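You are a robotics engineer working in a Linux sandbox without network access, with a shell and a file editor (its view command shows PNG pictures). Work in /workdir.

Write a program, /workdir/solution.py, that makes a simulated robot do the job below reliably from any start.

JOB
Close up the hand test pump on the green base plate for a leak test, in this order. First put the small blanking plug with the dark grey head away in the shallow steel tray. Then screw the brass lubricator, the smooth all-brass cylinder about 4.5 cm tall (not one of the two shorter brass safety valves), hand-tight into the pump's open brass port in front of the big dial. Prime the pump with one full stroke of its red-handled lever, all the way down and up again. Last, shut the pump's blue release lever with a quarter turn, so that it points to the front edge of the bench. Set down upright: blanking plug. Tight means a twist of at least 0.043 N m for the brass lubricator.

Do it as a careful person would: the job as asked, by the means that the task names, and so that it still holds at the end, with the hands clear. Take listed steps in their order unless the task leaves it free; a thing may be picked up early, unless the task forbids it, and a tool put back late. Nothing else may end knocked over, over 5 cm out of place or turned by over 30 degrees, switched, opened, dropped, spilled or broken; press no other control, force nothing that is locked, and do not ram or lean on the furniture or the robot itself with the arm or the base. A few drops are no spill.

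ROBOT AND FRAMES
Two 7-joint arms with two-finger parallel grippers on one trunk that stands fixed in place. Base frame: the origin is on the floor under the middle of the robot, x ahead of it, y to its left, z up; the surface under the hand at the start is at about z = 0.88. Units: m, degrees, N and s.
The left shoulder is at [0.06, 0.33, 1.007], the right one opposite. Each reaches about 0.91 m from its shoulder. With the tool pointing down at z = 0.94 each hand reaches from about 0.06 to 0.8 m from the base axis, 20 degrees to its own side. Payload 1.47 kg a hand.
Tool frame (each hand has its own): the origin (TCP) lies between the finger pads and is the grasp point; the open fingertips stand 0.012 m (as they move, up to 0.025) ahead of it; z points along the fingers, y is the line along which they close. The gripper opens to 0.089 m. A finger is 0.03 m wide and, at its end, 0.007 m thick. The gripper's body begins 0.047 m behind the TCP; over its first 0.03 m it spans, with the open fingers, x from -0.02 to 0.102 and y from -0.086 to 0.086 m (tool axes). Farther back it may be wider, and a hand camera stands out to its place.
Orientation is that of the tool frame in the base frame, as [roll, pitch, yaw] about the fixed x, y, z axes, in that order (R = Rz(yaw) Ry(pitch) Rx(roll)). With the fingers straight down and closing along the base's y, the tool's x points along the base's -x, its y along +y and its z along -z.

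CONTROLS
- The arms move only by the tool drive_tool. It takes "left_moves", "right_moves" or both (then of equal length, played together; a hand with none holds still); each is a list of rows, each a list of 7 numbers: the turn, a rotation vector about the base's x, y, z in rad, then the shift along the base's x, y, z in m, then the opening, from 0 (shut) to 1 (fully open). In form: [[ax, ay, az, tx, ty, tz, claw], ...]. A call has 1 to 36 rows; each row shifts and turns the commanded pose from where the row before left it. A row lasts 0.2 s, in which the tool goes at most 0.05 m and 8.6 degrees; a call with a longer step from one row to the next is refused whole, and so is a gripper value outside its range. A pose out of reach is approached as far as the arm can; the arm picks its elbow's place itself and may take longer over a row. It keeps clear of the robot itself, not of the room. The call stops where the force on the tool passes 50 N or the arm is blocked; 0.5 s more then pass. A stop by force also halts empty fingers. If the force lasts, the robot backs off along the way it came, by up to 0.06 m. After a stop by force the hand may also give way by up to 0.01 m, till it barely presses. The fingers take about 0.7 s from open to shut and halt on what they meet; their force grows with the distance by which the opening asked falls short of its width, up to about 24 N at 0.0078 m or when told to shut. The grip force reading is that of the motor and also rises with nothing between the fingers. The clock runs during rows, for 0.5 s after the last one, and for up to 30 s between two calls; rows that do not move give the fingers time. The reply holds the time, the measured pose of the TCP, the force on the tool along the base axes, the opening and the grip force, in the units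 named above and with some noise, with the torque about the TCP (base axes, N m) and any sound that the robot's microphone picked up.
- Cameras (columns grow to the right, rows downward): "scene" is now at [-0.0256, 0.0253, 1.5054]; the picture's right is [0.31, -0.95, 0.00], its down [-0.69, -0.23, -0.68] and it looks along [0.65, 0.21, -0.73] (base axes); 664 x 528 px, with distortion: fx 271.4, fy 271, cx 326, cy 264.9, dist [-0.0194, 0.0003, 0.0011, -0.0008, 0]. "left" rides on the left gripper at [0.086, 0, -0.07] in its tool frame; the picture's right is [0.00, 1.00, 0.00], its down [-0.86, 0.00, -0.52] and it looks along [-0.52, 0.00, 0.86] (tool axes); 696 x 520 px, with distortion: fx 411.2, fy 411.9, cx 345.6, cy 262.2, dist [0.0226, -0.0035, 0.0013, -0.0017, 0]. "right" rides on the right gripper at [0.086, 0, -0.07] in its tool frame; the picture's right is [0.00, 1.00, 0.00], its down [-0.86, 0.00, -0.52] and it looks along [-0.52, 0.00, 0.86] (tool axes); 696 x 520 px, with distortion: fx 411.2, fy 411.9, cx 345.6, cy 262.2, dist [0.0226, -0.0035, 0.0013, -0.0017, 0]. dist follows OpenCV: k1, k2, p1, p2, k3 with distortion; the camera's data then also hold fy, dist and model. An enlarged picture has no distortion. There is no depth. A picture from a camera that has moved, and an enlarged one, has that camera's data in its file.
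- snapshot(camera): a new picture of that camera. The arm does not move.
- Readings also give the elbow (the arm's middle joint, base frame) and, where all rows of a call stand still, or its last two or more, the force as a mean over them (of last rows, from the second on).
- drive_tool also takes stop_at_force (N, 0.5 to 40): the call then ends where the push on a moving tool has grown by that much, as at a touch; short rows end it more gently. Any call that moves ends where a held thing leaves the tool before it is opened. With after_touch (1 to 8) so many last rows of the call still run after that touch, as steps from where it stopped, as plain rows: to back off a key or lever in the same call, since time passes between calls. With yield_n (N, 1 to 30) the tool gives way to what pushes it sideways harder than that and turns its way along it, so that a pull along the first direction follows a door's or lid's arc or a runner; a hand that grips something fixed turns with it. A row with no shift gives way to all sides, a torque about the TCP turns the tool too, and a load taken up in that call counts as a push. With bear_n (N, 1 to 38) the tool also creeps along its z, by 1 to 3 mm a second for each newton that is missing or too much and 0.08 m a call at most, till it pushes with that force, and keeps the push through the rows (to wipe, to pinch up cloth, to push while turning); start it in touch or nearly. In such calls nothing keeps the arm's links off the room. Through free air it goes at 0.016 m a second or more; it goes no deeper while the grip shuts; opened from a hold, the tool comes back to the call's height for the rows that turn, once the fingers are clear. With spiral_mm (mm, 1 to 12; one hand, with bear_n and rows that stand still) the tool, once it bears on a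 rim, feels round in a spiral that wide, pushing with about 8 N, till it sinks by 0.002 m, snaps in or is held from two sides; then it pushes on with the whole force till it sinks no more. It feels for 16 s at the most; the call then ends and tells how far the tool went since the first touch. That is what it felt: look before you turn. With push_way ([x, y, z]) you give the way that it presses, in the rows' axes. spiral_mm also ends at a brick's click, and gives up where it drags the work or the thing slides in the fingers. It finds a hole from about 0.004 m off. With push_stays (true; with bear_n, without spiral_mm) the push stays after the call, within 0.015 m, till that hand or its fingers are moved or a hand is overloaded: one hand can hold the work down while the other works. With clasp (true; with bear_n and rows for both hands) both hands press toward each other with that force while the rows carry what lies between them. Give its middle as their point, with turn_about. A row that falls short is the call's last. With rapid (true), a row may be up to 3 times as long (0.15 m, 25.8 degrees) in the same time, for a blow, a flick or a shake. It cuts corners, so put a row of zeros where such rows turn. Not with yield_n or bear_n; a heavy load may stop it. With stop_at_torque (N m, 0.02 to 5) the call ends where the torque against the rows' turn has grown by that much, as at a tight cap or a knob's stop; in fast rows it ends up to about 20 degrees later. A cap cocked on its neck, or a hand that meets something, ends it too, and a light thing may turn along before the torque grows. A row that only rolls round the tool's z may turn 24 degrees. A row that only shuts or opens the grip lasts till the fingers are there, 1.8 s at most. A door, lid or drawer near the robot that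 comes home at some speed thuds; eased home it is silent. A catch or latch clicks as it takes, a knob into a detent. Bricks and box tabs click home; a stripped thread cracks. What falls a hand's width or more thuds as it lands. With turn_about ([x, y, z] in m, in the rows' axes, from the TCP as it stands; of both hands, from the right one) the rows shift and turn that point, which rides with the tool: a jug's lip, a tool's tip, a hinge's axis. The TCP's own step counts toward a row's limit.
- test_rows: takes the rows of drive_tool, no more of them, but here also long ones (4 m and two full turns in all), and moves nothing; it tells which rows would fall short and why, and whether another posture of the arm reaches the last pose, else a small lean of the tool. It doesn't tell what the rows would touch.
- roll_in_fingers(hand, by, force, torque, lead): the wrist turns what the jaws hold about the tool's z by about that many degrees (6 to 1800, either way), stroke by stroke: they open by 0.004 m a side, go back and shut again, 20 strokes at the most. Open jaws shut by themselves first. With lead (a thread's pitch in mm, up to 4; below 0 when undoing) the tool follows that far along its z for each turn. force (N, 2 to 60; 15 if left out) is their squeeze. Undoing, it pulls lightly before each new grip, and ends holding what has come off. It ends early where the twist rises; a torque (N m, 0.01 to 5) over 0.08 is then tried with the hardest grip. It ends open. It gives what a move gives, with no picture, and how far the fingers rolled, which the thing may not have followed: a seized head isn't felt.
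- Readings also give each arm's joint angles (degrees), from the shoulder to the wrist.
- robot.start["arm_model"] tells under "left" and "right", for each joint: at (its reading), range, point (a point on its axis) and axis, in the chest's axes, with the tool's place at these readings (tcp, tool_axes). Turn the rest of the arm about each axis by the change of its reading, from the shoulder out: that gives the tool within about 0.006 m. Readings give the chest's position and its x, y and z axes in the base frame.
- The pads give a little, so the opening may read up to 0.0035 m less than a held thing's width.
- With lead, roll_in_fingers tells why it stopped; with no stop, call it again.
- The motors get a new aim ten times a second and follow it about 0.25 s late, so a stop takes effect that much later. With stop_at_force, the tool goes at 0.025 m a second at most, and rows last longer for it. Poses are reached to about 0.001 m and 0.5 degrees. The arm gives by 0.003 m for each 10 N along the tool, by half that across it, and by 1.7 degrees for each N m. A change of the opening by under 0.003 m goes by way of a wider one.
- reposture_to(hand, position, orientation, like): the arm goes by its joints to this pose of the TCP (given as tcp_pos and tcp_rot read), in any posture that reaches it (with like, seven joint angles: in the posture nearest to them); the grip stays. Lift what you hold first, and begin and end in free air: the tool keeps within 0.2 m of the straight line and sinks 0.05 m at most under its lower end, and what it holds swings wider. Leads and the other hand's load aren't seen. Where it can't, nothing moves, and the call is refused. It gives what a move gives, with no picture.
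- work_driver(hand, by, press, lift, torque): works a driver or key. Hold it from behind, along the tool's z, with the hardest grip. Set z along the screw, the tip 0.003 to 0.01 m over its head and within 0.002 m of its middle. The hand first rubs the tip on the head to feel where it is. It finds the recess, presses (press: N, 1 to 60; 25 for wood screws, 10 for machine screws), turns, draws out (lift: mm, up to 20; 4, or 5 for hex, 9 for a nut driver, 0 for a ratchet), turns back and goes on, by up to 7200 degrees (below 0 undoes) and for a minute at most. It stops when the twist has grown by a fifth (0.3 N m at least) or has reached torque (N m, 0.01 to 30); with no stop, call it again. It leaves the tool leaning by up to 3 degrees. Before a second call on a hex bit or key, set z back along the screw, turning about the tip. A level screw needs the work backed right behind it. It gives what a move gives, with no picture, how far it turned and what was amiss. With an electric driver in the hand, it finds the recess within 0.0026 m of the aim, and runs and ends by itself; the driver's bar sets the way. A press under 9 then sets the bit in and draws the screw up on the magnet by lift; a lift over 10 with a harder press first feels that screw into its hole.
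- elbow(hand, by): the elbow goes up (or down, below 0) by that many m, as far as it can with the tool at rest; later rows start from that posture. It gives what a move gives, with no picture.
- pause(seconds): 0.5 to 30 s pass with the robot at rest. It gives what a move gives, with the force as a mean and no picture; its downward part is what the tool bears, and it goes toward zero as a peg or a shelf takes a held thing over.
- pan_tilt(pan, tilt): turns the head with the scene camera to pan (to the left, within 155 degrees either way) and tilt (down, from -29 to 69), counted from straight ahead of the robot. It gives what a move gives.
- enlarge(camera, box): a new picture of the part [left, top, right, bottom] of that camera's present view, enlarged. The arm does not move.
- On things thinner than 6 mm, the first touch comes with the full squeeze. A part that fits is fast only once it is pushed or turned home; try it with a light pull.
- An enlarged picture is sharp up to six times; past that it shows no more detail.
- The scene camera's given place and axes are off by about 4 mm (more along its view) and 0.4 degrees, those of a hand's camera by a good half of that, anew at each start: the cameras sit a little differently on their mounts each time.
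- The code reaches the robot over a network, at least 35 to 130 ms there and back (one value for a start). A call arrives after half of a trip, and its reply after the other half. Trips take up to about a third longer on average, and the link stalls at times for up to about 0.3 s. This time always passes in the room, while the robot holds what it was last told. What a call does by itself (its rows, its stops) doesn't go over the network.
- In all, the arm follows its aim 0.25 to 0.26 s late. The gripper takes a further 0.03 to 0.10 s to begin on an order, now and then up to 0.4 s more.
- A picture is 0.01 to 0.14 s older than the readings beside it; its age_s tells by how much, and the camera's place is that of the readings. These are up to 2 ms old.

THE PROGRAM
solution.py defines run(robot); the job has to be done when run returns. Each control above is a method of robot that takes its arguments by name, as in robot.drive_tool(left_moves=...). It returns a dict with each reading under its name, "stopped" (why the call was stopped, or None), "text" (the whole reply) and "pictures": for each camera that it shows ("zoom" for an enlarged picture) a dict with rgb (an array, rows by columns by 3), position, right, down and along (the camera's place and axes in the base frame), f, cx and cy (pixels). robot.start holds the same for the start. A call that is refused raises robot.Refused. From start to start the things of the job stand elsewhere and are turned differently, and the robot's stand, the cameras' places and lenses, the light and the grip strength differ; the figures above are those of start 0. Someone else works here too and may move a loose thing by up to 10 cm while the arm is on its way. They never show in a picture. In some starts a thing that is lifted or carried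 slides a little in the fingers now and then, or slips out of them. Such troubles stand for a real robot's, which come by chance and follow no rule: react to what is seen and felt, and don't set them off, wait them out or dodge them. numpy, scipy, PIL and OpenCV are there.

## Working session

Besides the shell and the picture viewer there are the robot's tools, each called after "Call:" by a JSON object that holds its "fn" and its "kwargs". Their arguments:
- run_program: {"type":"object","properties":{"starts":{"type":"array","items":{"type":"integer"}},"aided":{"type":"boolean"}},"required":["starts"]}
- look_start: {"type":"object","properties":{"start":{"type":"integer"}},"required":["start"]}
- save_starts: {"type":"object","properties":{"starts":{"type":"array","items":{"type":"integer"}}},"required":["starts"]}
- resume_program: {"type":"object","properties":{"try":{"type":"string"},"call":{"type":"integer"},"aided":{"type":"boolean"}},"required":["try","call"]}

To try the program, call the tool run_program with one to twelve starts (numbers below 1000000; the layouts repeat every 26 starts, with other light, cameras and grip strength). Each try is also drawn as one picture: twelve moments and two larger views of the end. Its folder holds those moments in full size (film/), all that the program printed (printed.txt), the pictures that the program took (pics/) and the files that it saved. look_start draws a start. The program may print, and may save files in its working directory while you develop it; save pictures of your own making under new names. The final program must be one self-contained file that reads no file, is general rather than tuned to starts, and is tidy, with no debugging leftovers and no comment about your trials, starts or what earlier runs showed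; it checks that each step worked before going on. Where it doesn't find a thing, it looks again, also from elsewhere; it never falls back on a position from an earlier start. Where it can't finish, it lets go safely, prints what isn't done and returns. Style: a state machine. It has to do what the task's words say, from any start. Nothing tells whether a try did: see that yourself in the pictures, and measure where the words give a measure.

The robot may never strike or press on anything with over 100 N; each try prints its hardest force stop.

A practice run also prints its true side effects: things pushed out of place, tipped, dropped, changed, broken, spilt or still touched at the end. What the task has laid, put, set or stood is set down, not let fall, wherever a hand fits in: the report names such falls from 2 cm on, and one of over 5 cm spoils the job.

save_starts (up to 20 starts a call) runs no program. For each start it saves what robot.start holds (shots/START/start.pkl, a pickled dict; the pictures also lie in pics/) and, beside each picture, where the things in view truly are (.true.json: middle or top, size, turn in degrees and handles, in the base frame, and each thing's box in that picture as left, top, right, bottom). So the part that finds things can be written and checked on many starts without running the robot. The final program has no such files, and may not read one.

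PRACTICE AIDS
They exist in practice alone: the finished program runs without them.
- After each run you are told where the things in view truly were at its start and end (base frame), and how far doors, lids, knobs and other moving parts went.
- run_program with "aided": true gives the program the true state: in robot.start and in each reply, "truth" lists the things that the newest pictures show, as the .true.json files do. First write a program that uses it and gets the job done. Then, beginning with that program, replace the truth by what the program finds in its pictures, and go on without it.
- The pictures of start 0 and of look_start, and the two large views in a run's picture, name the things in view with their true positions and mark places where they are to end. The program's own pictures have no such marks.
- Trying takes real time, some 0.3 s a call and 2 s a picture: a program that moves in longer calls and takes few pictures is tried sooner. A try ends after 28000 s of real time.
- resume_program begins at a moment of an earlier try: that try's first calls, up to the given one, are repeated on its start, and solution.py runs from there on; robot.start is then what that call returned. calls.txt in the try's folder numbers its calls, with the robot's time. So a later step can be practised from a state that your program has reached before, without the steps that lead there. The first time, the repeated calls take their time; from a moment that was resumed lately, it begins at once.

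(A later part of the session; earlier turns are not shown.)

```bash
cd /workdir; cat src/f_arm.py
```

```text
# --------------------------------------------------------------------------- arms

class Setback(Exception):
    """A step did not work and has to be tried again."""


class Slipped(Setback):
    """The part has left the fingers."""


class GiveUp(Exception):
    """The job cannot be finished."""


class Arm:
    """One arm with its gripper and camera. `held` is the shape in the fingers, `hold` its pose there."""

    SIGHT_FROM, SIGHT_ALONG = np.array([0.086, 0.0, -0.07]), np.array([-0.52, 0.0, 0.86])

    def __init__(self, robot, side):
        self.robot, self.side, self.sign = robot, side, 1 if side == "left" else -1
        self.shoulder = np.array([0.06, 0.33 * self.sign, 1.007])
        self.read(robot.start)
        self.aim, self.aim_gap = (self.position, self.rotation), FULL_GAP
        self.first_pose, self.mount = self.aim, np.zeros(6)
        self.held = self.hold = None

    def read(self, reply):
        self.position = np.array(reply[f"{self.side}_tcp_pos"])
        self.rotation = Rotation.from_euler("xyz", reply[f"{self.side}_tcp_rot"], degrees=True)
        self.gap = reply[f"{self.side}_finger_gap"]
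        self.twist = reply[f"{self.side}_torque"][2]
        self.wrist = reply[f"{self.side}_joint angles"][6]

    @property
    def stance(self):
        """The commanded pose, with its yaw counted as the wrist is wound."""
        position, rotation = self.aim
        x, y, z = rotation.as_matrix().T
        near = self.outward(position) + self.sign * (self.wrist + 180)
        return Stance(position, near + wrapped(bearing(y) - 90 - near), float(np.degrees(np.arctan2(x[2], -z[2]))))

    @property
    def part(self):
        """Where the held part is."""
        return self.hold.moved(self.rotation, self.position)

    @property
    def upright_pitch(self):
        """The pitch of the hand at which the held part is upright; None if it is held by its ends."""
        x, y, z = self.hold.axis
        return float(np.degrees(np.arctan2(x, -z))) if abs(y) < 0.5 else None

    def outward(self, point):
        return bearing(point - self.shoulder)

    def winding(self, stance):
        """How far the wrist is wound from its stop, where the camera faces the shoulder."""
        return (self.sign * (stance.yaw - self.outward(stance.position)) + 10) % 360 - 10

    def yaws(self, point):
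        """Turns of the hand at a place, the easiest first."""
        return [self.outward(point) + self.sign * winding
                for winding in (45, 25, 65, 90, 115, 140, 165, 190, 215, 240, 270, 300, 330)]

    def reaches(self, stance):
        fingers = stance.rotation.apply(UP)
        flange = stance.position - 0.247 * fingers - self.shoulder
        along = flange @ fingers
        span = np.hypot(along, np.linalg.norm(flange - along * fingers) - 0.076)
        slack = 8 + abs(stance.pitch) / 2
        return span < 0.635 and np.hypot(*flange[:2]) > 0.12 and slack <= self.winding(stance) <= 360 - slack

    def outline(self, gap=None):
        """Points all over the hand and what it holds, in the tool frame."""
        hand = hand_points(self.gap if gap is None else gap)
        return np.concatenate([hand, part_points(self.held, self.hold)]) if self.held else hand

    # ----- moving

    def drive(self, rows, **options):
        reply = self.robot.drive_tool(**{f"{self.side}_moves": np.array(rows, float).tolist()}, **options)
        self.read(reply)
        if reply["stopped"] or "bear_n" in options or any("out of reach" in name for name in reply):
            self.aim = self.position, self.rotation
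        if self.held and self.gap < 0.012:
            raise Slipped(f"the {self.held.name} slipped out of the fingers")
        return reply["stopped"]

    def follow(self, stances, **options):
        """Go through the stances, one a row, and tell why the arm stopped early, if it did."""
        for first in range(0, len(stances), 36):
            rows = []
            for stance in stances[first:first + 36]:
                (position, rotation), self.aim = self.aim, (stance.position, stance.rotation)
                rows.append([*(self.aim[1] * rotation.inv()).as_rotvec(), *(stance.position - position),
                             self.aim_gap / FULL_GAP])
            stopped = self.drive(rows, **options)
            if stopped:
                return stopped
        return None

    def path(self, start, goal, step, bulge=0.0):
        """Stances from start to goal on an arc round the shoulder, bent sideways by `bulge`."""
        ends = np.array([[apart(end.position, self.shoulder), self.outward(end.position), end.position[2],
                          end.yaw, end.pitch] for end in (start, goal)])
        out, swing, rise, yaw, pitch = ends[1] - ends[0]
        length = np.linalg.norm([out, np.radians(swing) * ends[:, 0].max(), rise]) + 3 * abs(bulge)
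        count = int(np.ceil(max(length / step, np.hypot(yaw, pitch) / (5 if self.held else 7.5), 1)))
        aside = bulge * heading(bearing(goal.position - start.position) + 90)
        return [Stance(at_height(self.shoulder + out * heading(swing) + aside * np.sin(np.pi * row / count), z), *turn)
                for row, (out, swing, z, *turn) in enumerate(np.linspace(*ends, count + 1))][1:]

    def towards(self, goal, step):
        """The short way from here to a goal nearby."""
        start = self.stance
        return self.path(start, Stance(goal.position, start.yaw + wrapped(goal.yaw - start.yaw), goal.pitch), step)

    def go(self, stances, within):
        """Follow stances through free air, then correct the last until it is reached `within`."""
        goal = stances[-1]
        for _ in range(4):
            stopped = self.follow(stances)
            off = np.linalg.norm(self.position - goal.position)
            if stopped or off > 0.03:
                raise Setback(f"the {self.side} hand did not get to its place")
            position, rotation = self.aim
            askew = (self.rotation * rotation.inv()).as_rotvec()
            if off < within and np.linalg.norm(askew) < 0.006 + 5 * within:
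                return
            gain = 1.0 if off > 0.004 else 0.6
            self.aim = position + gain * (self.position - position), Rotation.from_rotvec(gain * askew) * rotation
            stances = self.towards(goal, 0.01)

    def move(self, goal, within=0.003):
        self.go(self.towards(goal, 0.012), within)

    def rise(self, by):
        self.move(self.stance.shifted(UP * by))

    def travel(self, goal, blocks, within=0.003):
        """Up, across and down to the goal. A held part stays low and goes round things if it can."""
        start, points = self.stance, self.outline()
        goal = Stance(goal.position, self.outward(goal.position) + self.sign * self.winding(goal), goal.pitch)
        step, ground = (0.014, BENCH_Z + 0.022) if self.held else (0.04, BENCH_Z + 0.075)
        blocks = blocks + [Block(Frame(self.shoulder, 0), (0, 0), 2.0, ground)]
        for z, bulge in product(np.arange(ground + 0.035, 1.2, 0.008), (0, 0.04, -0.04, 0.08, -0.08)):
            up, over = start.not_below(z), goal.not_below(z)
            if clearance(points, [up, over], blocks) < 0.008:
                continue
            way = self.path(up, over, step, bulge)
            if clearance(points, way, blocks) >= 0.008 and (not bulge or all(map(self.reaches, way))):
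                lift = self.path(start, up, step) if z > start.position[2] else []
                return self.go(lift + way + self.path(over, goal, step / 2), within)
        raise Setback(f"there is no clear way for the {self.side} hand")

    def feel(self, goal, force, step=MM):
        """Move slowly towards the goal, and tell whether the hand met something on the way."""
        return bool(self.follow(self.towards(goal, step), stop_at_force=force))

    def set_gap(self, *gaps):
        """Ask for these finger gaps, one after the other."""
        self.aim_gap = gaps[-1]
        self.drive([[0] * 6 + [gap / FULL_GAP] for gap in gaps])

    def grip(self, width):
        """Shut gently on something of this width, and tell whether it is in the fingers."""
        self.set_gap(*(width + np.array([7, 3.5, 0, -4]) * MM), 0, 0)
        return abs(self.gap - width) < 0.0045

    def let_go(self):
        self.held = self.hold = None
        self.set_gap(*np.clip(self.gap + np.array([-3, 1, 5, 10, 16]) * MM, 0, FULL_GAP))

    def mean_twist(self):
        readings = []
        for _ in range(4):
            self.set_gap(self.aim_gap)
            readings.append(self.twist)
        return float(np.mean(readings))

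    # ----- looking

    def facing(self, place, distance, yaw, pitch=0.0):
        """The stance in which the camera looks at a place from this distance."""
        return Stance.bringing(self.SIGHT_FROM + distance * self.SIGHT_ALONG, place, yaw, pitch)

    def picture(self):
        return self.robot.snapshot(camera=self.side)["pictures"][self.side]

    def look(self):
        return View(self.picture(), self.mount)

    def zoom(self, place, half):
        """An enlarged view that reaches `half` to either side of a place."""
        position, rotation = self.first_pose
        at_first = position + (rotation * self.rotation.inv()).apply(place - self.position)
        box = View(self.robot.start["pictures"][self.side], self.mount).box(at_first, half)
        return View(self.robot.enlarge(camera=self.side, box=box)["pictures"]["zoom"], self.mount)

    def see_hold(self):
        """Measure how the held part sits in the fingers, in case it has slid."""
        before, waist = self.part, self.held.waist
        middle = before.point(waist)
        view = self.zoom(middle, 0.04)
        leans = [self.rotation.apply([0, np.radians(lean), 0]) for lean in (0, -5, 5, -10, 10, -16, 16)]
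        axes = Rotation.from_rotvec(leans).apply(before.axis)
        slides = self.rotation.apply(lattice(np.arange(-9, 10), [-1, 0, 1], np.arange(-7, 13)) * MM)
        level, *leant = best_shift(view, self.held, [Pose(middle - waist * axis, axis) for axis in axes], slides)
        starts = [before, level] + sorted(leant, key=lambda pose: -pose.score)[:2]
        seen = max((refine(view, self.held, start) for start in starts),
                   key=lambda pose: pose.score - 0.4 * np.linalg.norm(pose.axis - before.axis))
        if seen.score < 0.35:
            raise Setback(f"the {self.held.name} is not clearly seen in the fingers")
        self.take(self.held, seen)

    def take(self, shape, part):
        """Note that the fingers hold a part that is now at this pose."""
        back = self.rotation.inv()
        self.held, self.hold = shape, part.moved(back, -back.apply(self.position))
```

```bash
cd /workdir; cat src/g_job.py
```

```text
# --------------------------------------------------------------------------- the job

WORK_AREA = np.array([0.48, 0.12, BENCH_Z])
PARKED = {"left": Stance(np.array([0.25, 0.44, 1.22]), 70), "right": Stance(np.array([0.3, -0.33, 1.25]), -25)}
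TIGHT = 0.12  # N m, well above the least twist that counts as tight
MOST_VISITS = 30


class Job:
    """The state machine. Each state does one thing, checks it, and returns the next state."""

    def __init__(self, robot):
        self.robot = robot
        self.left, self.right = Arm(robot, "left"), Arm(robot, "right")
        self.agenda = [("blanking plug stood in the tray", PLUG, self.survey),
                       ("lubricator screwed in hand-tight", LUBRICATOR, self.find_part),
                       ("pump primed with one full stroke", None, self.prime),
                       ("release lever shut", None, self.shut_release),
                       ("blanking plug seen in the tray at the end", PLUG, self.check_plug)]
        self.scene = self.pump = self.tray = None
        self.known, self.failed_grasps, self.failed_spots, self.misses = {}, [], [], 0

    @property
    def shape(self):
        return self.agenda[0][1]

    def run(self):
        state, visits = self.agenda[0][2], Counter()
        while state:
            visits[len(self.agenda), state] += 1
            if visits[len(self.agenda), state] > MOST_VISITS:
                raise GiveUp("too many attempts have failed")
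            try:
                state = state()
            except Slipped as slip:
                print(f"Setback: {slip}.")
                self.known[self.shape] = Pose(at_height(self.left.position, BENCH_Z), UP)
                self.left.held, state = None, self.find_part
            except Setback as setback:
                print(f"Setback: {setback}.")

    def step_done(self):
        print(f"Done: {self.agenda.pop(0)[0]}.")
        return self.agenda[0][2] if self.agenda else None

    def stand_down(self):
        """Put down whatever is still held, and take both hands clear."""
        for hand in (self.right, self.left):
            with suppress(Setback, self.robot.Refused):
                if hand.held:
                    hand.feel(hand.stance.shifted(-0.15 * UP), 2.5, 2 * MM)
            with suppress(Setback, self.robot.Refused):
                if hand.aim_gap == 0:
                    hand.let_go()
                self.park(hand)

    # ----- getting about and looking

    def blocks(self, without=None):
        """Everything known to be in the way."""
        fixed = (pump_blocks(self.pump) if self.pump else []) + (tray_blocks(self.tray) if self.tray else [])
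        return fixed + [part_block(shape, pose) for shape, pose in self.known.items() if shape is not without]

    def travel(self, hand, goal, within=0.003):
        hand.travel(goal, self.blocks(without=hand.held), within)

    def park(self, hand):
        if np.linalg.norm(hand.position - PARKED[hand.side].position) > 0.01:
            self.travel(hand, PARKED[hand.side], within=0.01)

    def face(self, place, distance):
        """Point the left camera at a place, from another side after each miss; False if it can't be."""
        hand, blocks, points = self.left, self.blocks(), hand_points(FULL_GAP)
        for farther, pitch, yaw in product((0, 0.04, 0.08, 0.14), (0, -15), np.roll(hand.yaws(place), -3 * self.misses)):
            stance = hand.facing(place, distance + farther, yaw, pitch)
            if hand.reaches(stance) and clearance(points, [stance], blocks) > 0.015:
                self.travel(hand, stance, within=0.006)
                if hand.aim_gap < FULL_GAP:
                    hand.set_gap(FULL_GAP)
                return True
        return False

    def hand_views(self, places=None, distance=0.38):
        """Wide views from the left hand, of these places or else of all the bench in its reach."""
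        if places is None:
            places = [self.left.shoulder + out * heading(swing)
                      for out, swing in ((0.55, -35), (0.3, -55), (0.3, -5), (0.3, 45), (0.6, 10))]
        for place in places:
            if self.face(at_height(place, BENCH_Z), distance):
                yield self.left.look()

    def head_views(self):
        """Enlarged views from the head of the bench in the left hand's reach."""
        self.park(self.left)
        for out, swing in ((0.22, 20), (0.42, -35)):
            box = self.scene.box(at_height(self.left.shoulder + out * heading(swing), BENCH_Z), 0.3)
            yield View(self.robot.enlarge(camera="scene", box=box)["pictures"]["zoom"])

    def in_reach(self, places):
        return np.linalg.norm((places - self.left.shoulder)[:, :2], axis=1) < 0.76

    def free_spot(self, near):
        """A place with bare bench all round it, in easy reach of the left hand."""
        step, below = 0.005, at_height(self.left.shoulder, BENCH_Z)
        image, seen, places = self.scene.top_view(below, 0.6, step)
        room = step * cv2.distanceTransform(((bench_like(image) > 0.5) & seen).astype(np.uint8), cv2.DIST_L2, 5)
        for block in self.blocks(without=self.left.held) + self.failed_spots:
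            room = np.minimum(room, block.distance(places))
        awkward = np.maximum(np.abs(np.linalg.norm(places - below, axis=-1) - 0.35) - 0.1, 0)
        cost = awkward + 0.12 * np.linalg.norm(places - near, axis=-1) - np.minimum(room, 0.1)
        return places[np.unravel_index(cost.argmin(), cost.shape)]

    def avoid_spot(self, place):
        self.failed_spots.append(Block(Frame(place, 0), (0, 0), 0, BENCH_Z))

    # ----- finding things

    def survey(self):
        """Take the hands out of the way, and see from the head roughly where things are."""
        self.park(self.right)
        self.park(self.left)
        self.robot.pan_tilt(pan=15, tilt=55)
        self.scene = View(self.robot.snapshot(camera="scene")["pictures"]["scene"])
        pump = find_pump(self.scene, WORK_AREA, 0.35)
        self.pump = pump if pump.score > 0.08 else None

        def wanted(places):
            return self.in_reach(places) & (pump_blocks(pump)[0].distance(places) > 0.02)

        for view, shape in product(self.head_views(), (PLUG, LUBRICATOR)):
            for pose in spot(view, shape, wanted, [UP])[:1]:
                if pose.score > (self.known[shape].score if shape in self.known else 0.3):
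                    self.known[shape] = pose
        return self.calibrate

    def calibrate(self):
        """Find how the left camera sits on its mount."""
        patch, pictures = self.free_spot(PARKED["left"].position), []
        for distance, winding in ((0.19, 200), (0.29, 115), (0.19, 35)):
            self.travel(self.left, self.left.facing(patch, distance, self.left.outward(patch) + winding), within=0.006)
            pictures.append(self.left.picture())
        mount = fit_mount(pictures, patch)
        if mount is None and len(self.failed_spots) < 2:
            self.avoid_spot(patch)
            raise Setback("the bench shows too little pattern there")
        self.left.mount = np.zeros(6) if mount is None else mount
        return self.locate_port

    def locate_port(self):
        shifts = lattice(np.arange(-28, 29), np.arange(-28, 29), [0]) * MM
        for view in chain([self.scene], self.hand_views()):
            pump = find_pump(view, WORK_AREA, 0.35)
            if pump.score < 0.08:
                continue
            self.pump = pump
            self.travel(self.left, self.left.facing(pump.origin, 0.24, pump.yaw + 5))
            guess = Pose(pump.origin - PORT.length * UP, UP)
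            close = self.left.zoom(pump.origin, 0.055)
            port = refine(close, PORT, next(best_shift(close, PORT, [guess], shifts)), slide_only=True)
            if port.score > 0.5:
                pump.origin = port.point(PORT.length)
                return self.locate_tray
        raise GiveUp("the pump's open port was not found")

    def locate_tray(self):
        for view in chain([self.scene], self.hand_views()):
            lead = find_tray(view, WORK_AREA, 0.4)
            if lead.score > 0.3 and self.face(lead.origin, 0.28):
                tray = find_tray(self.left.look(), lead.origin, 0.13)
                if tray.score > 0.5:
                    self.tray = tray
                    return self.find_part
        raise GiveUp("the steel tray was not found")

    def find_part(self):
        """Follow up leads, nearest and cheapest first, until a close look confirms one."""
        for lead in self.leads():
            part = self.inspect(lead)
            if part:
                self.known[self.shape], self.misses = part, 0
                return self.pick
        self.misses += 1
        if self.misses > 2:
            raise GiveUp(f"the {self.shape.name} was not found")
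        raise Setback(f"the {self.shape.name} is not to be seen from here")

    def leads(self):
        last = self.known.get(self.shape)
        if last and last.score:
            yield last
        others = [block for block in self.blocks(without=self.shape) if block.top > TRAY_RIM_Z]

        def promise(pose):
            middle = pose.point(self.shape.length / 2)
            taken = any(block.distance(middle) < 0.003 for block in others)
            return pose.score - 0.2 * taken - (0.6 * apart(middle, last.foot) if last else 0)

        nearby = self.hand_views([last.foot] if last else [], 0.3)
        for view in chain(nearby, self.head_views(), self.hand_views()):
            poses = [pose for pose in spot(view, self.shape, self.in_reach, ANY_WAY) if pose.score > 0.24]
            yield from sorted(poses, key=promise, reverse=True)[:3]

    def inspect(self, lead):
        """The part's exact pose from a close look at a lead, or None if it isn't there."""
        shape, half = self.shape, self.shape.length / 2
        if not self.face(lead.point(half), 0.18):
            return None
        view = self.left.zoom(lead.point(half), 0.05)
        rough = spot(view, shape, self.in_reach, ANY_WAY)[:3]
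        poses = [with_colours(view, shape, refine(view, shape, pose))
                 for pose in rough if pose.score > max(0.15, 0.6 * rough[0].score)]
        poses = [pose for pose in poses if pose.score > 0.45 and -0.006 < shape.lowest(pose) - BENCH_Z < 0.032]
        if not poses:
            return None
        part = max(poses, key=lambda pose: pose.score)
        middle = part.point(half)
        if not 8 < part.tilt < 172:
            axis = UP * np.sign(part.axis[2])
            part = Pose(middle - half * axis, axis, part.score)
        ground = max([BENCH_Z] + [block.top for block in self.blocks()
                                  if block.top <= PLATE_Z and block.distance(at_height(middle, 0)) <= 0])
        if shape.lowest(part) < ground + 0.004:
            sight = middle - view.eye
            part.foot = part.foot + sight * (ground - shape.lowest(part)) / sight[2]
        return part

    # ----- handling the parts

    def best_grasp(self, part):
        """The grasp of the best kind that is in reach and leaves room round the hand, or None."""
        hand, options = self.left, []
        blocks = [block for block in self.blocks(without=self.shape) if block.top > self.shape.lowest(part) + 0.002]
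        foot_in_tool = UP * (self.shape.waist + 0.015)
        leans = sorted((0, -12, -24), key=lambda lean: self.shape is PLUG and not self.tray_stance(foot_in_tool, lean))
        for rank, kind in enumerate(grasps(self.shape, part, hand.yaws(part.foot), leans)):
            for grasp in kind:
                room = clearance(hand_points(grasp.gap), [grasp.stance], blocks)
                if room > -0.002 and hand.reaches(grasp.stance) and hand.reaches(grasp.stance.shifted(0.05 * UP)):
                    failures = sum(apart(stance.position, grasp.stance.position) < 0.004
                                   and abs(wrapped(stance.yaw - grasp.stance.yaw)) < 30 for stance in self.failed_grasps)
                    options.append((rank + 4 * failures + max(0.012 - room, 0) / 0.006, len(options), grasp))
        return min(options)[2] if options else None

    def pick(self):
        hand, shape, part = self.left, self.shape, self.known[self.shape]
        grasp = self.best_grasp(part)
        if grasp is None:
            raise GiveUp(f"the {shape.name} lies where the hand cannot take it")
        self.failed_grasps.append(grasp.stance)
        hand.set_gap(grasp.gap)
        self.travel(hand, grasp.stance.shifted(0.05 * UP), within=0.0015)
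        if not hand.feel(grasp.stance, 4, 0.004):
            hand.move(grasp.stance, within=0.001)
            middle = part.point(shape.length / 2)
            seen = refine(hand.zoom(middle, 0.04), shape, part)
            if seen.score > 0.35 and np.linalg.norm(seen.point(shape.length / 2) - middle) < 0.004:
                if hand.grip(grasp.width):
                    hand.take(shape, part)
                    self.failed_grasps.clear()
                    return self.route
                hand.let_go()
        print(f"Setback: the {shape.name} was not where the fingers expected it.")
        hand.rise(0.05)
        return self.find_part

    def route(self):
        """Choose where the held part goes: to its place if it is held suitably, else to bare bench."""
        pitch = self.left.upright_pitch
        if pitch is not None and self.shape is LUBRICATOR and abs(pitch) < 15:
            return self.insert
        if pitch is not None and self.shape is PLUG and abs(pitch) < 30 and self.tray_stance(self.left.hold.foot, pitch):
            return self.put_in_tray
        return self.set_aside

    def roomy(self, stances):
        """Those of the stances that the left hand reaches and can open in."""
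        hand = self.left
        points, blocks = hand_points(hand.gap + 0.016 if hand.held else 0.04), self.blocks(without=self.shape)
        blocks = [block for block in blocks if block.top > TRAY_FLOOR_Z]
        return (stance for stance in stances if hand.reaches(stance) and hand.reaches(stance.shifted(0.04 * UP))
                and clearance(points, [stance], blocks) > 0.008)

    def tray_stance(self, foot_in_tool, pitch):
        """A stance that stands the plug in the tray, as near its middle as can be; or None."""
        if self.tray is None:
            return None
        feet = [self.tray.place(along, 0, TRAY_FLOOR_Z) for along in (0, 0.015, -0.015, 0.03, -0.03)]
        return next(self.roomy(Stance.bringing(foot_in_tool, foot, yaw, pitch)
                               for foot in feet for yaw in self.left.yaws(foot)[:6]), None)

    def aside_stance(self, place):
        """A stance that stands the held part at a place, or else lays it so that it can be stood up."""
        hand, shape, pitch = self.left, self.shape, self.left.upright_pitch
        stands = pitch is not None and LOW_PITCH - 12 < pitch < HIGH_PITCH + 12
        if not stands:
            pitch = 0 if pitch is None else wrapped(pitch - 100, 180) + 10
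        pitch = np.clip(pitch, LOW_PITCH - 6, HIGH_PITCH + 6)
        options = []
        for yaw in hand.yaws(place):
            stance = Stance.bringing(hand.hold.point(shape.length / 2), place, yaw, pitch)
            stance = stance.shifted(UP * (BENCH_Z - shape.lowest(hand.hold.moved(stance.rotation, stance.position))))
            part = hand.hold.moved(stance.rotation, stance.position)
            if stands or any(self.roomy(grasp.stance for grasp in grasps(shape, part, hand.yaws(place), [0])[0])):
                options.append(stance)
        stance = next(self.roomy(options), None)
        if stance is None:
            self.avoid_spot(place)
            raise Setback(f"there is no room to put the {shape.name} down there")
        return stance

    def set_down(self, stance):
        """Lower the held part until it touches, and let go only if that is at the right height."""
        hand = self.left
        self.travel(hand, stance.shifted(0.035 * UP), within=0.002)
        touched = hand.feel(stance.shifted(0.007 * UP), 2.5, 0.003) or hand.feel(stance.shifted(-0.007 * UP), 2.5)
        if not touched or hand.position[2] > stance.position[2] + 0.005:
            hand.rise(0.03)
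            raise Setback(f"the {self.shape.name} did not touch down where it should")
        self.known[self.shape] = hand.part
        hand.let_go()
        hand.rise(0.05)

    def set_aside(self):
        place = self.free_spot(self.left.position)
        self.travel(self.left, self.aside_stance(place).shifted(0.035 * UP))
        self.left.see_hold()
        self.set_down(self.aside_stance(place))
        return self.find_part if self.tray else self.locate_tray

    def put_in_tray(self):
        hand = self.left
        stance = self.tray_stance(hand.hold.foot, hand.upright_pitch)
        if stance is None:
            return self.set_aside
        self.travel(hand, stance.shifted(0.04 * UP))
        before, tray = self.tray, find_tray(hand.look(), self.tray.origin, 0.12)
        self.tray = tray if tray.score > 0.25 else None
        if self.tray is None or apart(tray.origin, before.origin) > 0.012:
            print("Setback: the tray is not where it was.")
            return self.route
        hand.see_hold()
        stance = self.tray_stance(hand.hold.foot, hand.upright_pitch)
        if stance is None:
            return self.set_aside
        self.set_down(stance)
        return self.check_plug

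    def check_plug(self):
        """See that the plug stands upright on the tray's floor."""
        plug = self.inspect(self.known[PLUG])
        if self.face(self.tray.origin, 0.28):
            tray = find_tray(self.left.look(), self.tray.origin, 0.13)
            self.tray = tray if tray.score > 0.4 else None
        if plug and self.tray and plug.tilt < 8 and (np.abs(self.tray.local(plug.foot)) < TRAY_FLOOR / 2 - 0.008).all():
            self.known[PLUG] = plug
            return self.step_done()
        print("Setback: the blanking plug is not seen upright in the tray.")
        return self.find_part if self.tray else self.locate_tray

    # ----- the port

    def over_port(self, height):
        foot = self.pump.origin + height * UP
        return Stance.bringing(self.left.hold.foot, foot, self.pump.yaw + 5, self.left.upright_pitch)

    def insert(self):
        """Stand the lubricator in the port, feeling round for the hole if it meets the rim."""
        hand = self.left
        self.travel(hand, self.over_port(0.012))
        hand.see_hold()
        if self.route() != self.insert:
            return self.set_aside
        hand.move(self.over_port(0.006), within=0.0007)
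        hand.feel(self.over_port(-0.009), 3)
        if hand.part.foot[2] > PORT_TOP_Z - 0.0035:
            hand.drive([[0] * 7] * 3, bear_n=5, spiral_mm=6, push_way=[0, 0, -1])
        if hand.part.foot[2] > PORT_TOP_Z - 0.0025 or apart(hand.part.foot, self.pump.origin) > 0.005:
            hand.rise(0.015)
            raise Setback("the lubricator did not go into the port")
        hand.let_go()
        self.known[LUBRICATOR] = Pose(at_height(self.pump.origin, PORT_SEAT_Z + MM), UP, 1.0)
        return self.screw

    def sits_in_port(self):
        expected = self.known[LUBRICATOR]
        seen = refine(self.left.zoom(expected.point(LUBRICATOR.length / 2), 0.04), LUBRICATOR, expected)
        return seen.score > 0.35 and seen.tilt < 8 and np.linalg.norm(seen.foot - expected.foot) < 0.004

    def screw(self):
        """Turn the lubricator in, stroke by stroke within the room beside the dial, until it is tight."""
        hand, width = self.left, 2 * LUBRICATOR.radius
        centre = at_height(self.pump.origin, PORT_SEAT_Z + LUBRICATOR.length - MM)
        first, last = self.pump.yaw + 26, max(self.pump.yaw - 20, hand.outward(centre) + 12)
        stroke = [Stance(centre, yaw) for yaw in np.linspace(first, last, 12)]
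        snug = tight = False
        for count in range(32):
            hand.set_gap(width + 0.011)
            hand.move(stroke[0], within=0.0012)
            if tight or (count == 0 and not self.sits_in_port()) or not hand.grip(width):
                break
            if snug:
                tight, snug = self.tighten(stroke[0]), False
            else:
                snug = bool(hand.follow(stroke[1:], stop_at_torque=0.1))
        hand.set_gap(width + 0.016)
        seated = tight and self.sits_in_port()
        hand.rise(0.06)
        if seated:
            return self.step_done()
        print("Setback: the lubricator is not tight in the port.")
        return self.find_part

    def tighten(self, start):
        """Turn on in small steps, and tell whether the twist has come up to hand-tight."""
        hand = self.left
        rest = hand.mean_twist()
        for turn in range(2, 22, 2):
            hand.follow([Stance(start.position, start.yaw - turn)])
            twist = hand.mean_twist() - rest
            if twist > TIGHT:
                return True
        return twist > 0.7 * TIGHT

    # ----- the levers

    def see_from_right(self, measure, place, distance):
        """Measure a lever in the right camera's picture, looking from another side if need be."""
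        hand = self.right
        self.park(self.left)
        for turn, farther in ((0, 0), (-25, 0.04), (-50, 0.08)):
            self.travel(hand, hand.facing(place, distance + farther, self.pump.yaw + turn), within=0.006)
            hand.set_gap(0.07)
            view = hand.look()
            angle = measure(view, self.pump)
            if angle is not None:
                return view, angle
        raise GiveUp("a lever of the pump was not found")

    def on_handle(self, angle):
        return Stance(on_lever(self.pump, angle, 0.183, 0.0075), self.pump.yaw, 5 - angle)

    def swing_lever(self, end):
        """Move the gripped pump lever to one of its ends, and tell whether its stop was felt there."""
        hand = self.right
        start = 5 - hand.stance.pitch
        way = np.sign(end - LEVER_TRAVEL / 2)
        if way * (end - start) > 6 and hand.follow(
                [self.on_handle(angle) for angle in np.arange(start + 2 * way, end - 3 * way, 2 * way)]):
            return False
        slowly = np.arange(5 - hand.stance.pitch + way / 2, end + 7 * way, way / 2)
        stopped = hand.follow([self.on_handle(angle) for angle in slowly], stop_at_force=8)
        return bool(stopped) and way * (5 - hand.stance.pitch - end) > -1.5 and hand.gap > 0.018

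    def prime(self):
        """Take the red handle, and work the lever all the way down and up again."""
        hand, above = self.right, on_lever(self.pump, 0, 0.19)
        view, angle = self.see_from_right(lever_angle, above, 0.2)
        self.pump.yaw = pump_yaw(view, self.pump)
        grasp = self.on_handle(angle if angle > 4 else 0)
        hand.set_gap(0.05)
        hand.move(grasp.shifted(0.05 * UP), within=0.0015)
        worked = not hand.feel(grasp, 6, 0.004) and hand.grip(0.0235) and all(
            self.swing_lever(end) for end in [0] * (angle > 4) + [LEVER_TRAVEL, 0])
        hand.let_go()
        hand.rise(0.05)
        if not worked or self.see_from_right(lever_angle, above, 0.2)[1] > 4:
            raise Setback("the pump lever did not make its full stroke")
        return self.step_done()

    def behind_blade(self, angle):
        """The stance in which the shut fingertips touch the blue lever when it is at this angle."""
        yaw = self.pump.yaw
        touch = (0.055 - 0.013 * angle / 90) * heading(yaw + 180 + angle) + 0.0065 * heading(yaw + 270 + angle)
        corner = FINGER_HALF_WIDTH * heading(yaw) - 0.007 * heading(yaw + 90)
        return Stance(self.pump.place(*RELEASE_PIVOT) + touch + corner + 0.013 * UP, yaw)

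    def shut_release(self):
        """Push the blue lever round to its stop, until it is seen pointing to the front."""
        hand = self.right
        angle = self.see_from_right(release_angle, self.pump.place(-0.025, -0.2, RELEASE_PIVOT[2]), 0.19)[1]
        if angle < 3:
            self.park(hand)
            return self.step_done()
        start = self.behind_blade(angle + 18)
        hand.set_gap(0)
        hand.move(start.shifted(0.035 * UP), within=0.0015)
        if not hand.feel(start, 6, 0.004):
            hand.follow([self.behind_blade(at) for at in np.arange(angle + 15, 20, -3)])
            hand.follow([self.behind_blade(at) for at in np.arange(20, -12, -1)], stop_at_force=6)
            hand.move(hand.stance.shifted(0.008 * heading(self.pump.yaw - 90)))
        hand.rise(0.05)
        return self.shut_release


def run(robot):
    job = Job(robot)
    try:
        job.run()
    except (GiveUp, robot.Refused) as reason:
        print(f"Stopping: {reason}.")
    job.stand_down()
    for step, _, _ in job.agenda:
        print(f"Not done: {step}.")
```

```bash
cd /workdir; cat dev/trace.py; ls runs/012_start1; grep -v -E '^      #[0-9]+ [lr] n[0-9]+  p.*el[0-9.]+ +$' runs/012_start1/trace.txt | cut -c1-230 | head -150
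```

```text
# ======================= development tracing (not in the final file)
import time as _time, json as _json
_log = open('trace.txt', 'w', buffering=1)
def _fmt(x):
    if isinstance(x, Pose): return 'Pose(%s t%.0f h%.0f s%.2f)' % (np.round(x.foot, 4).tolist(), x.tilt, bearing(x.axis), x.score)
    if isinstance(x, Frame): return 'Frame(%s y%.1f s%.2f)' % (np.round(x.origin, 4).tolist(), x.yaw, x.score)
    if isinstance(x, Stance): return 'St(%s y%.0f p%.1f)' % (np.round(x.position, 4).tolist(), x.yaw, x.pitch)
    if isinstance(x, Grasp): return 'Grasp(%s w%.3f)' % (_fmt(x.stance), x.width)
    if isinstance(x, (list, tuple)): return '[' + ', '.join(map(_fmt, x[:3])) + ']'
    if isinstance(x, np.ndarray): return str(np.round(x, 4).tolist())
    if isinstance(x, float): return '%.3f' % x
    if callable(x): return getattr(x, '__name__', '?')
    return str(x)[:70]
def _wrap(owner, name, tag='  '):
    f = owner[name] if isinstance(owner, dict) else getattr(owner, name)
    def g(*a, **k):
        if tag == '': _log.write('== %s  call %d t %.0f\n' % (name, _S['n'], _S['t']))
        r = f(*a, **k)
        if tag: _log.write('%s%s -> %s\n' % (tag, name, _fmt(r)))
        return r
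    g.__name__ = name
    owner.__setitem__(name, g) if isinstance(owner, dict) else setattr(owner, name, g)
_S = dict(n=0, t=0, truth={})
for _n in 'find_pump find_tray spot refine with_colours fit_mount pump_yaw lever_angle release_angle'.split(): _wrap(globals(), _n)
for _n in 'survey calibrate locate_port locate_tray find_part pick set_aside put_in_tray check_plug insert screw prime shut_release stand_down'.split(): _wrap(Job, _n, '')
for _n in 'inspect best_grasp free_spot aside_stance tighten swing_lever sits_in_port'.split(): _wrap(Job, _n)
for _n in 'mean_twist'.split(): _wrap(Arm, _n)
_see = Arm.see_hold
def _see_hold(self):
    b = self.hold; _see(self); a = self.hold; c = self.part.point(self.held.length / 2 + 0.0003); t = _S.get('now', {}).get('blanking plug' if self.held is PLUG else 'brass lubricator')
    _log.write('  HOLD %s slid %s lean %.1f->%.1f s%.2f tilt %.1f | truth err %s tilt %s\n' % (self.held.name[:5], np.round((a.point(self.held.waist) - b.point(self.held.waist)) * 1000, 1).tolist(), np.degrees(np.arctan2(b.axis[0], -b.axis[2])), self.upright_pitch or 0, a.score, self.part.tilt, t and np.round((c - t[0]) * 1000, 1).tolist(), t and t[1]))
Arm.see_hold = _see_hold
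class _Robot:
    def __init__(self, robot): self._r, self.start, self.Refused = robot, robot.start, robot.Refused
    def __getattr__(self, name):
        def call(**k):
            o = getattr(self._r, name)(**k); _S['n'] += 1; _S['t'] = o.get('t', _S['t'])
            if name == 'drive_tool':
                h = 'left' if 'left_moves' in k else 'right'
                opts = {a: b for a, b in k.items() if 'moves' not in a}
                _log.write('      #%d %s n%d %s p%s r%s g%.4f F%s J%s el%.2f %s %s %s\n' % (_S['n'], h[0], len(k[h + '_moves']), opts or '', o[h + '_tcp_pos'], o[h + '_tcp_rot'], o[h + '_finger_gap'], o[h + '_wrist_force'],
                    np.round(o[h + '_joint angles']).astype(int).tolist(), o[h + '_elbow'][2], ('STOP ' + o['stopped'][:75]) if o['stopped'] else '', o.get('heard', ''), ['REACH ' + str(o[a]) for a in o if 'out of reach' in a] or ''))
            else: _log.write('    #%d %s %s\n' % (_S['n'], name, k))
            for t in o.get('truth', []):
                if t['name'] in ('blanking plug', 'brass lubricator', 'steel parts tray', 'pump lever', 'release lever') and 'centre' in t:
                    v = (t['centre'], t.get('tilt'), t.get('now'))
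                    _S.setdefault('now', {})[t['name']] = v
                    old = _S['truth'].get(t['name'])
                    if old is None or np.abs(np.subtract(old[0], v[0])).max() > 0.0015 or abs((old[1] or 0) - (v[1] or 0)) > 1:
                        _S['truth'][t['name']] = v; _log.write('    TRUTH %s %s\n' % (t['name'], v))
            return o
        return call
_run, _print = run, print
def print(*a):
    _print(*a); _log.write('>> ' + ' '.join(map(str, a)) + '\n')
def run(robot):
    _run(_Robot(robot)); _print('calls', _S['n'], 't', _S['t'])
calls.txt
film
film.png
pics
printed.txt
solution.py
trace.txt
== survey  call 0 t 0
    TRUTH blanking plug ([0.449, 0.241, 0.895], 0, None)
    TRUTH pump lever ([0.584, -0.08, 1.033], None, -0.0)
    TRUTH release lever ([0.585, -0.181, 0.929], None, 90.0)
    TRUTH brass lubricator ([0.495, 0.05, 0.902], 0, None)
    #3 pan_tilt {'pan': 15, 'tilt': 55}
    #4 snapshot {'camera': 'scene'}
  find_pump -> Frame([0.5783, 0.0329, 0.908] y0.1 s0.35)
    #5 enlarge {'camera': 'scene', 'box': [100, 187, 327, 368]}
    #6 enlarge {'camera': 'scene', 'box': [233, 175, 451, 349]}
  spot -> [Pose([0.4419, 0.2486, 0.88] t0 h0 s0.69), Pose([0.5179, 0.468, 0.88] t0 h0 s0.51), Pose([0.1291, 0.2647, 0.88] t0 h0 s0.19)]
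  spot -> [Pose([0.4317, 0.2432, 0.88] t0 h0 s0.18), Pose([0.5485, 0.448, 0.88] t0 h0 s0.16), Pose([0.4987, 0.6527, 0.88] t0 h0 s0.15)]
  spot -> [Pose([0.442, 0.2485, 0.88] t0 h0 s0.69), Pose([0.4815, 0.0581, 0.88] t0 h0 s0.35), Pose([0.5181, 0.4657, 0.88] t0 h0 s0.32)]
  spot -> [Pose([0.4879, 0.0591, 0.88] t0 h0 s0.51), Pose([0.4383, -0.1649, 0.88] t0 h0 s0.26), Pose([0.4873, 0.4442, 0.88] t0 h0 s0.20)]
== calibrate  call 6 t 6
  free_spot -> [0.285, 0.44, 0.88]
    #8 snapshot {'camera': 'left'}
    #10 snapshot {'camera': 'left'}
    #12 snapshot {'camera': 'left'}
  fit_mount -> [0.0, 0.0011, -0.0024, 0.0017, 0.0003, 0.0036]
== locate_port  call 12 t 21
  find_pump -> Frame([0.5783, 0.0329, 0.908] y0.1 s0.35)
    TRUTH steel parts tray ([0.758, 0.233, 0.891], 0, None)
    #14 enlarge {'camera': 'left', 'box': [256, 190, 442, 329]}
  refine -> Pose([0.5959, 0.0153, 0.902] t0 h0 s0.85)
== locate_tray  call 14 t 27
  find_tray -> Frame([0.7378, 0.2424, 0.902] y102.3 s0.82)
    #16 snapshot {'camera': 'left'}
  find_tray -> Frame([0.7613, 0.233, 0.902] y102.0 s0.78)
== find_part  call 16 t 31
    #18 enlarge {'camera': 'left', 'box': [234, 175, 458, 342]}
  spot -> [Pose([0.4498, 0.2413, 0.88] t0 h0 s0.80), Pose([0.4366, 0.2371, 0.891] t90 h24 s0.27), Pose([0.4723, 0.2535, 0.891] t90 h-150 s0.26)]
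  refine -> Pose([0.4501, 0.2413, 0.8785] t0 h146 s0.80)
  with_colours -> Pose([0.4501, 0.2413, 0.8785] t0 h146 s0.80)
  inspect -> Pose([0.4492, 0.241, 0.88] t0 h0 s0.80)
== pick  call 18 t 34
  best_grasp -> Grasp(St([0.4466, 0.2393, 0.9197] y32 p-12.0) w0.022)
      #21 l n13 {'stop_at_force': 4} p[0.4467, 0.2399, 0.9177] r[179.8, 11.8, -147.8] g0.0378 F[0.5, -0.3, -0.5] J[31, -16, -14, 144, -18, 46, -118] el1.30   
    #24 enlarge {'camera': 'left', 'box': [218, 232, 477, 426]}
  refine -> Pose([0.4501, 0.2412, 0.879] t0 h149 s0.75)
== put_in_tray  call 25 t 46
    TRUTH blanking plug ([0.762, 0.232, 0.938], 0, None)
    #27 snapshot {'camera': 'left'}
  find_tray -> Frame([0.7535, 0.2306, 0.902] y102.2 s0.59)
    #28 enlarge {'camera': 'left', 'box': [212, 254, 485, 458]}
  refine -> Pose([0.7636, 0.2333, 0.9215] t1 h-99 s0.71)
  refine -> Pose([0.7635, 0.2333, 0.9215] t1 h-97 s0.71)
  refine -> Pose([0.7635, 0.2333, 0.9215] t1 h-98 s0.71)
  refine -> Pose([0.7636, 0.2333, 0.9215] t1 h-100 s0.71)
  HOLD blank slid [-1.4, -0.9, 1.2] lean -12.3->-12.0 s0.71 tilt 0.5 | truth err [1.5, 1.2, -0.7] tilt 0
    TRUTH blanking plug ([0.752, 0.229, 0.935], 0, None)
      #30 l n10 {'stop_at_force': 2.5} p[0.7501, 0.2279, 0.9307] r[179.9, 12.1, -143.2] g0.0218 F[-0.2, -0.4, -0.3] J[20, 43, -15, 64, 2, 65, -134] el1.18   
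    TRUTH blanking plug ([0.752, 0.23, 0.907], 0, None)
      #31 l n15 {'stop_at_force': 2.5} p[0.7498, 0.2274, 0.9233] r[179.9, 12.1, -143.2] g0.0218 F[0.8, -0.4, 0.5] J[20, 44, -15, 65, 2, 64, -134] el1.18 STOP stopped in row 12 (left hand): the force on the tool changed by as much 
    TRUTH blanking plug ([0.752, 0.229, 0.9], 0, None)
== check_plug  call 33 t 66
    #36 enlarge {'camera': 'left', 'box': [237, 174, 459, 341]}
  spot -> [Pose([0.7566, 0.2328, 0.88] t0 h0 s0.65), Pose([0.7811, 0.254, 0.891] t90 h-138 s0.33), Pose([0.7465, 0.2264, 0.891] t90 h36 s0.25)]
  refine -> Pose([0.7535, 0.2296, 0.8828] t0 h155 s0.76)
  with_colours -> Pose([0.7535, 0.2296, 0.8828] t0 h155 s0.76)
  inspect -> Pose([0.7532, 0.2295, 0.883] t0 h0 s0.76)
    #38 snapshot {'camera': 'left'}
  find_tray -> Frame([0.7533, 0.2322, 0.902] y102.4 s0.73)
>> Done: blanking plug stood in the tray.
== find_part  call 38 t 71
    #40 enlarge {'camera': 'left', 'box': [235, 173, 457, 339]}
  spot -> [Pose([0.4953, 0.0498, 0.88] t0 h0 s0.64), Pose([0.4978, 0.0503, 0.925] t180 h-180 s0.52), Pose([0.4795, 0.0482, 0.892] t90 h6 s0.30)]
  refine -> Pose([0.4956, 0.0499, 0.8792] t0 h82 s0.69)
  with_colours -> Pose([0.4956, 0.0499, 0.8792] t0 h82 s0.69)
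  refine -> Pose([0.4916, 0.0478, 0.9284] t158 h20 s0.56)
  with_colours -> Pose([0.4916, 0.0478, 0.9284] t158 h20 s0.56)
  inspect -> Pose([0.4951, 0.0499, 0.88] t0 h0 s0.69)
== pick  call 40 t 75
  best_grasp -> Grasp(St([0.4951, 0.0499, 0.922] y12 p0.0) w0.024)
      #43 l n13 {'stop_at_force': 4} p[0.4959, 0.0499, 0.9232] r[180.0, 0.1, -167.5] g0.0397 F[0.2, 0.8, 0.3] J[40, 12, -8, 110, 2, 58, -136] el1.28   
    #46 enlarge {'camera': 'left', 'box': [216, 247, 479, 444]}
  refine -> Pose([0.4961, 0.0501, 0.8788] t0 h-91 s0.68)
== insert  call 47 t 87
    TRUTH brass lubricator ([0.596, 0.014, 0.942], 0, None)
    #49 enlarge {'camera': 'left', 'box': [212, 254, 483, 457]}
  refine -> Pose([0.5965, 0.0151, 0.9182] t1 h-88 s0.62)
  refine -> Pose([0.5965, 0.0151, 0.9181] t1 h-88 s0.62)
  refine -> Pose([0.598, 0.0151, 0.9215] t9 h-167 s0.55)
  refine -> Pose([0.6058, 0.0148, 0.9211] t17 h-176 s0.42)
  HOLD lubri slid [-0.8, -0.3, 1.3] lean -0.1->0.2 s0.62 tilt 1.2 | truth err [0.6, 0.6, -1.1] tilt 0
    TRUTH brass lubricator ([0.595, 0.014, 0.938], 0, None)
      #51 l n16 {'stop_at_force': 3} p[0.5948, 0.0149, 0.9451] r[180.0, 0.0, -175.1] g0.0233 F[-0.3, -0.5, 0.6] J[34, 31, -5, 78, 3, 71, -146] el1.23 STOP stopped in row 16 (left hand): the force on the tool changed by as much as 
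    TRUTH brass lubricator ([0.595, 0.015, 0.925], 0, None)
== screw  call 52 t 100
    #55 enlarge {'camera': 'left', 'box': [214, 245, 478, 442]}
  refine -> Pose([0.5961, 0.0153, 0.9013] t0 h-162 s0.70)
  sits_in_port -> True
      #57 l n11 {'stop_at_torque': 0.1} p[0.5959, 0.0146, 0.9445] r[-180.0, 0.0, 161.6] g0.0239 F[-0.5, 0.9, -0.7] J[30, 31, 0, 78, 0, 71, -168] el1.23   
      #61 l n11 {'stop_at_torque': 0.1} p[0.5962, 0.0146, 0.9444] r[180.0, -0.1, 161.8] g0.0236 F[-0.4, -0.6, 0.0] J[30, 32, 1, 78, 0, 71, -168] el1.23   
      #65 l n11 {'stop_at_torque': 0.1} p[0.5961, 0.0145, 0.945] r[-179.9, -0.2, 161.3] g0.0240 F[-1.0, -1.4, -0.7] J[30, 32, 1, 77, 0, 71, -168] el1.23   
      #69 l n11 {'stop_at_torque': 0.1} p[0.5961, 0.0147, 0.9448] r[-180.0, -0.3, 161.6] g0.0232 F[-0.7, -1.1, -0.2] J[31, 32, -1, 77, 1, 72, -168] el1.23   
      #73 l n11 {'stop_at_torque': 0.1} p[0.5961, 0.0146, 0.9449] r[179.9, -0.4, 161.6] g0.0240 F[0.4, 0.2, 0.0] J[31, 32, 0, 77, 0, 72, -168] el1.23   
      #77 l n11 {'stop_at_torque': 0.1} p[0.5953, 0.0148, 0.9445] r[-180.0, -0.5, 161.5] g0.0231 F[-2.9, 0.9, 0.5] J[30, 32, 0, 77, 0, 72, -168] el1.23   
      #81 l n11 {'stop_at_torque': 0.1} p[0.5958, 0.015, 0.9449] r[180.0, -0.4, 161.4] g0.0240 F[-2.6, 0.1, 0.7] J[30, 32, 0, 77, 0, 72, -168] el1.23   
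      #85 l n11 {'stop_at_torque': 0.1} p[0.5957, 0.0148, 0.9452] r[-180.0, -0.3, 161.5] g0.0233 F[-3.2, 0.4, -0.3] J[30, 32, 0, 77, 0, 71, -168] el1.23   
      #89 l n11 {'stop_at_torque': 0.1} p[0.5955, 0.0148, 0.9447] r[-179.9, -0.3, 161.5] g0.0242 F[-1.7, -0.6, 2.5] J[30, 31, 0, 78, 0, 71, -168] el1.23   
      #93 l n11 {'stop_at_torque': 0.1} p[0.5966, 0.0146, 0.9445] r[-179.8, -0.3, 161.3] g0.0234 F[1.3, -3.3, -0.9] J[30, 32, 1, 77, 0, 71, -168] el1.23   
      #97 l n11 {'stop_at_torque': 0.1} p[0.5955, 0.0148, 0.9447] r[-179.9, -0.4, 161.4] g0.0240 F[-1.0, 2.4, 0.3] J[30, 32, 1, 77, 0, 71, -168] el1.23   
      #101 l n11 {'stop_at_torque': 0.1} p[0.5954, 0.0149, 0.9447] r[-179.9, -0.5, 161.1] g0.0232 F[-3.6, 1.3, 0.2] J[30, 32, 1, 77, 0, 72, -168] el1.23   
      #105 l n11 {'stop_at_torque': 0.1} p[0.5956, 0.0149, 0.9447] r[180.0, -0.3, 161.2] g0.0240 F[-1.1, 1.2, 1.2] J[30, 31, 1, 78, 0, 71, -168] el1.23   
      #109 l n11 {'stop_at_torque': 0.1} p[0.5961, 0.0147, 0.9448] r[180.0, -0.4, 161.3] g0.0231 F[-0.6, 0.3, 0.3] J[30, 32, 1, 77, 0, 72, -168] el1.23   
      #113 l n11 {'stop_at_torque': 0.1} p[0.5953, 0.0149, 0.9443] r[180.0, -0.5, 161.3] g0.0239 F[-2.8, -0.5, 0.2] J[32, 32, -2, 77, 1, 72, -169] el1.23   
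      #118 l n11 {'stop_at_torque': 0.1} p[0.5965, 0.0146, 0.9449] r[-179.8, 0.1, 161.6] g0.0231 F[2.8, -1.8, 0.5] J[31, 31, -1, 78, 1, 71, -168] el1.23   
      #122 l n11 {'stop_at_torque': 0.1} p[0.5959, 0.0154, 0.9458] r[180.0, 0.0, -159.9] g0.0242 F[0.5, 0.3, 0.2] J[35, 31, -6, 78, 3, 71, -131] el1.23 STOP stopped in row 3 (left hand): the torque grew by the amount asked; the co
  mean_twist -> 0.028
  mean_twist -> 0.068
    TRUTH brass lubricator ([0.595, 0.015, 0.923], 0, None)
  mean_twist -> 0.208
  tighten -> True
    #143 enlarge {'camera': 'left', 'box': [217, 246, 479, 442]}
  refine -> Pose([0.5963, 0.0154, 0.8999] t1 h-150 s0.69)
  sits_in_port -> True
>> Done: lubricator screwed in hand-tight.
== prime  call 144 t 256
    #148 snapshot {'camera': 'right'}
  lever_angle -> 0.000
  pump_yaw -> -0.159
      #151 r n13 {'stop_at_force': 6} p[0.5597, -0.08, 1.0499] r[179.8, -5.0, -180.0] g0.0500 F[-0.5, 0.3, -0.6] J[63, 29, -54, 75, 25, 92, -168] el1.25   
    TRUTH pump lever ([0.576, -0.08, 0.964], None, 26.0)
      #154 r n21 {'stop_at_force': 8} p[0.5474, -0.08, 0.9559] r[-180.0, 25.5, -180.0] g0.0236 F[-5.6, -2.1, 2.4] J[102, 8, -73, 124, -10, 31, -142] el1.30 STOP stopped in row 10 (right hand): the force on the tool changed by as m
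    TRUTH pump lever ([0.577, -0.08, 0.953], None, 30.0)
  swing_lever -> True
    TRUTH pump lever ([0.581, -0.08, 1.021], None, 4.6)
      #156 r n23 {'stop_at_force': 8} p[0.5596, -0.0801, 1.0499] r[180.0, -5.9, 179.9] g0.0236 F[-4.3, -1.2, 0.9] J[61, 30, -52, 73, 24, 94, -168] el1.25 STOP stopped in row 12 (right hand): the force on the tool changed by as muc
    TRUTH pump lever ([0.584, -0.08, 1.033], None, 0.0)
  swing_lever -> True
    #161 snapshot {'camera': 'right'}
  lever_angle -> 0.000
>> Done: pump primed with one full stroke.
== shut_release  call 161 t 293
    #164 snapshot {'camera': 'right'}
  release_angle -> 89.058
      #168 r n9 {'stop_at_force': 6} p[0.6176, -0.1964, 0.9466] r[-179.7, 0.0, 179.7] g0.0000 F[0.3, 0.0, -0.5] J[42, 24, -34, 93, 14, 67, -175] el1.26   
    TRUTH release lever ([0.56, -0.162, 0.929], None, 14.8)
      #170 r n32 {'stop_at_force': 6} p[0.5472, -0.174, 0.946] r[-179.7, 0.0, 179.7] g0.0000 F[0.2, -0.6, 0.3] J[49, 11, -33, 109, 6, 62, -166] el1.29 STOP stopped in row 19 (right hand): the force on the tool changed by as much a
    TRUTH release lever ([0.559, -0.155, 0.929], None, -0.0)
== shut_release  call 172 t 318
    #175 snapshot {'camera': 'right'}
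  release_angle -> -0.489
>> Done: release lever shut.
== check_plug  call 176 t 325
    TRUTH blanking plug ([0.785, 0.201, 0.9], 1, None)
    #179 enlarge {'camera': 'left', 'box': [231, 171, 452, 336]}
  spot -> [Pose([0.7894, 0.2035, 0.88] t0 h0 s0.57), Pose([0.8184, 0.2205, 0.891] t90 h-144 s0.34), Pose([0.78, 0.2016, 0.891] t90 h18 s0.25)]
  refine -> Pose([0.7863, 0.2021, 0.8829] t0 h152 s0.62)
```

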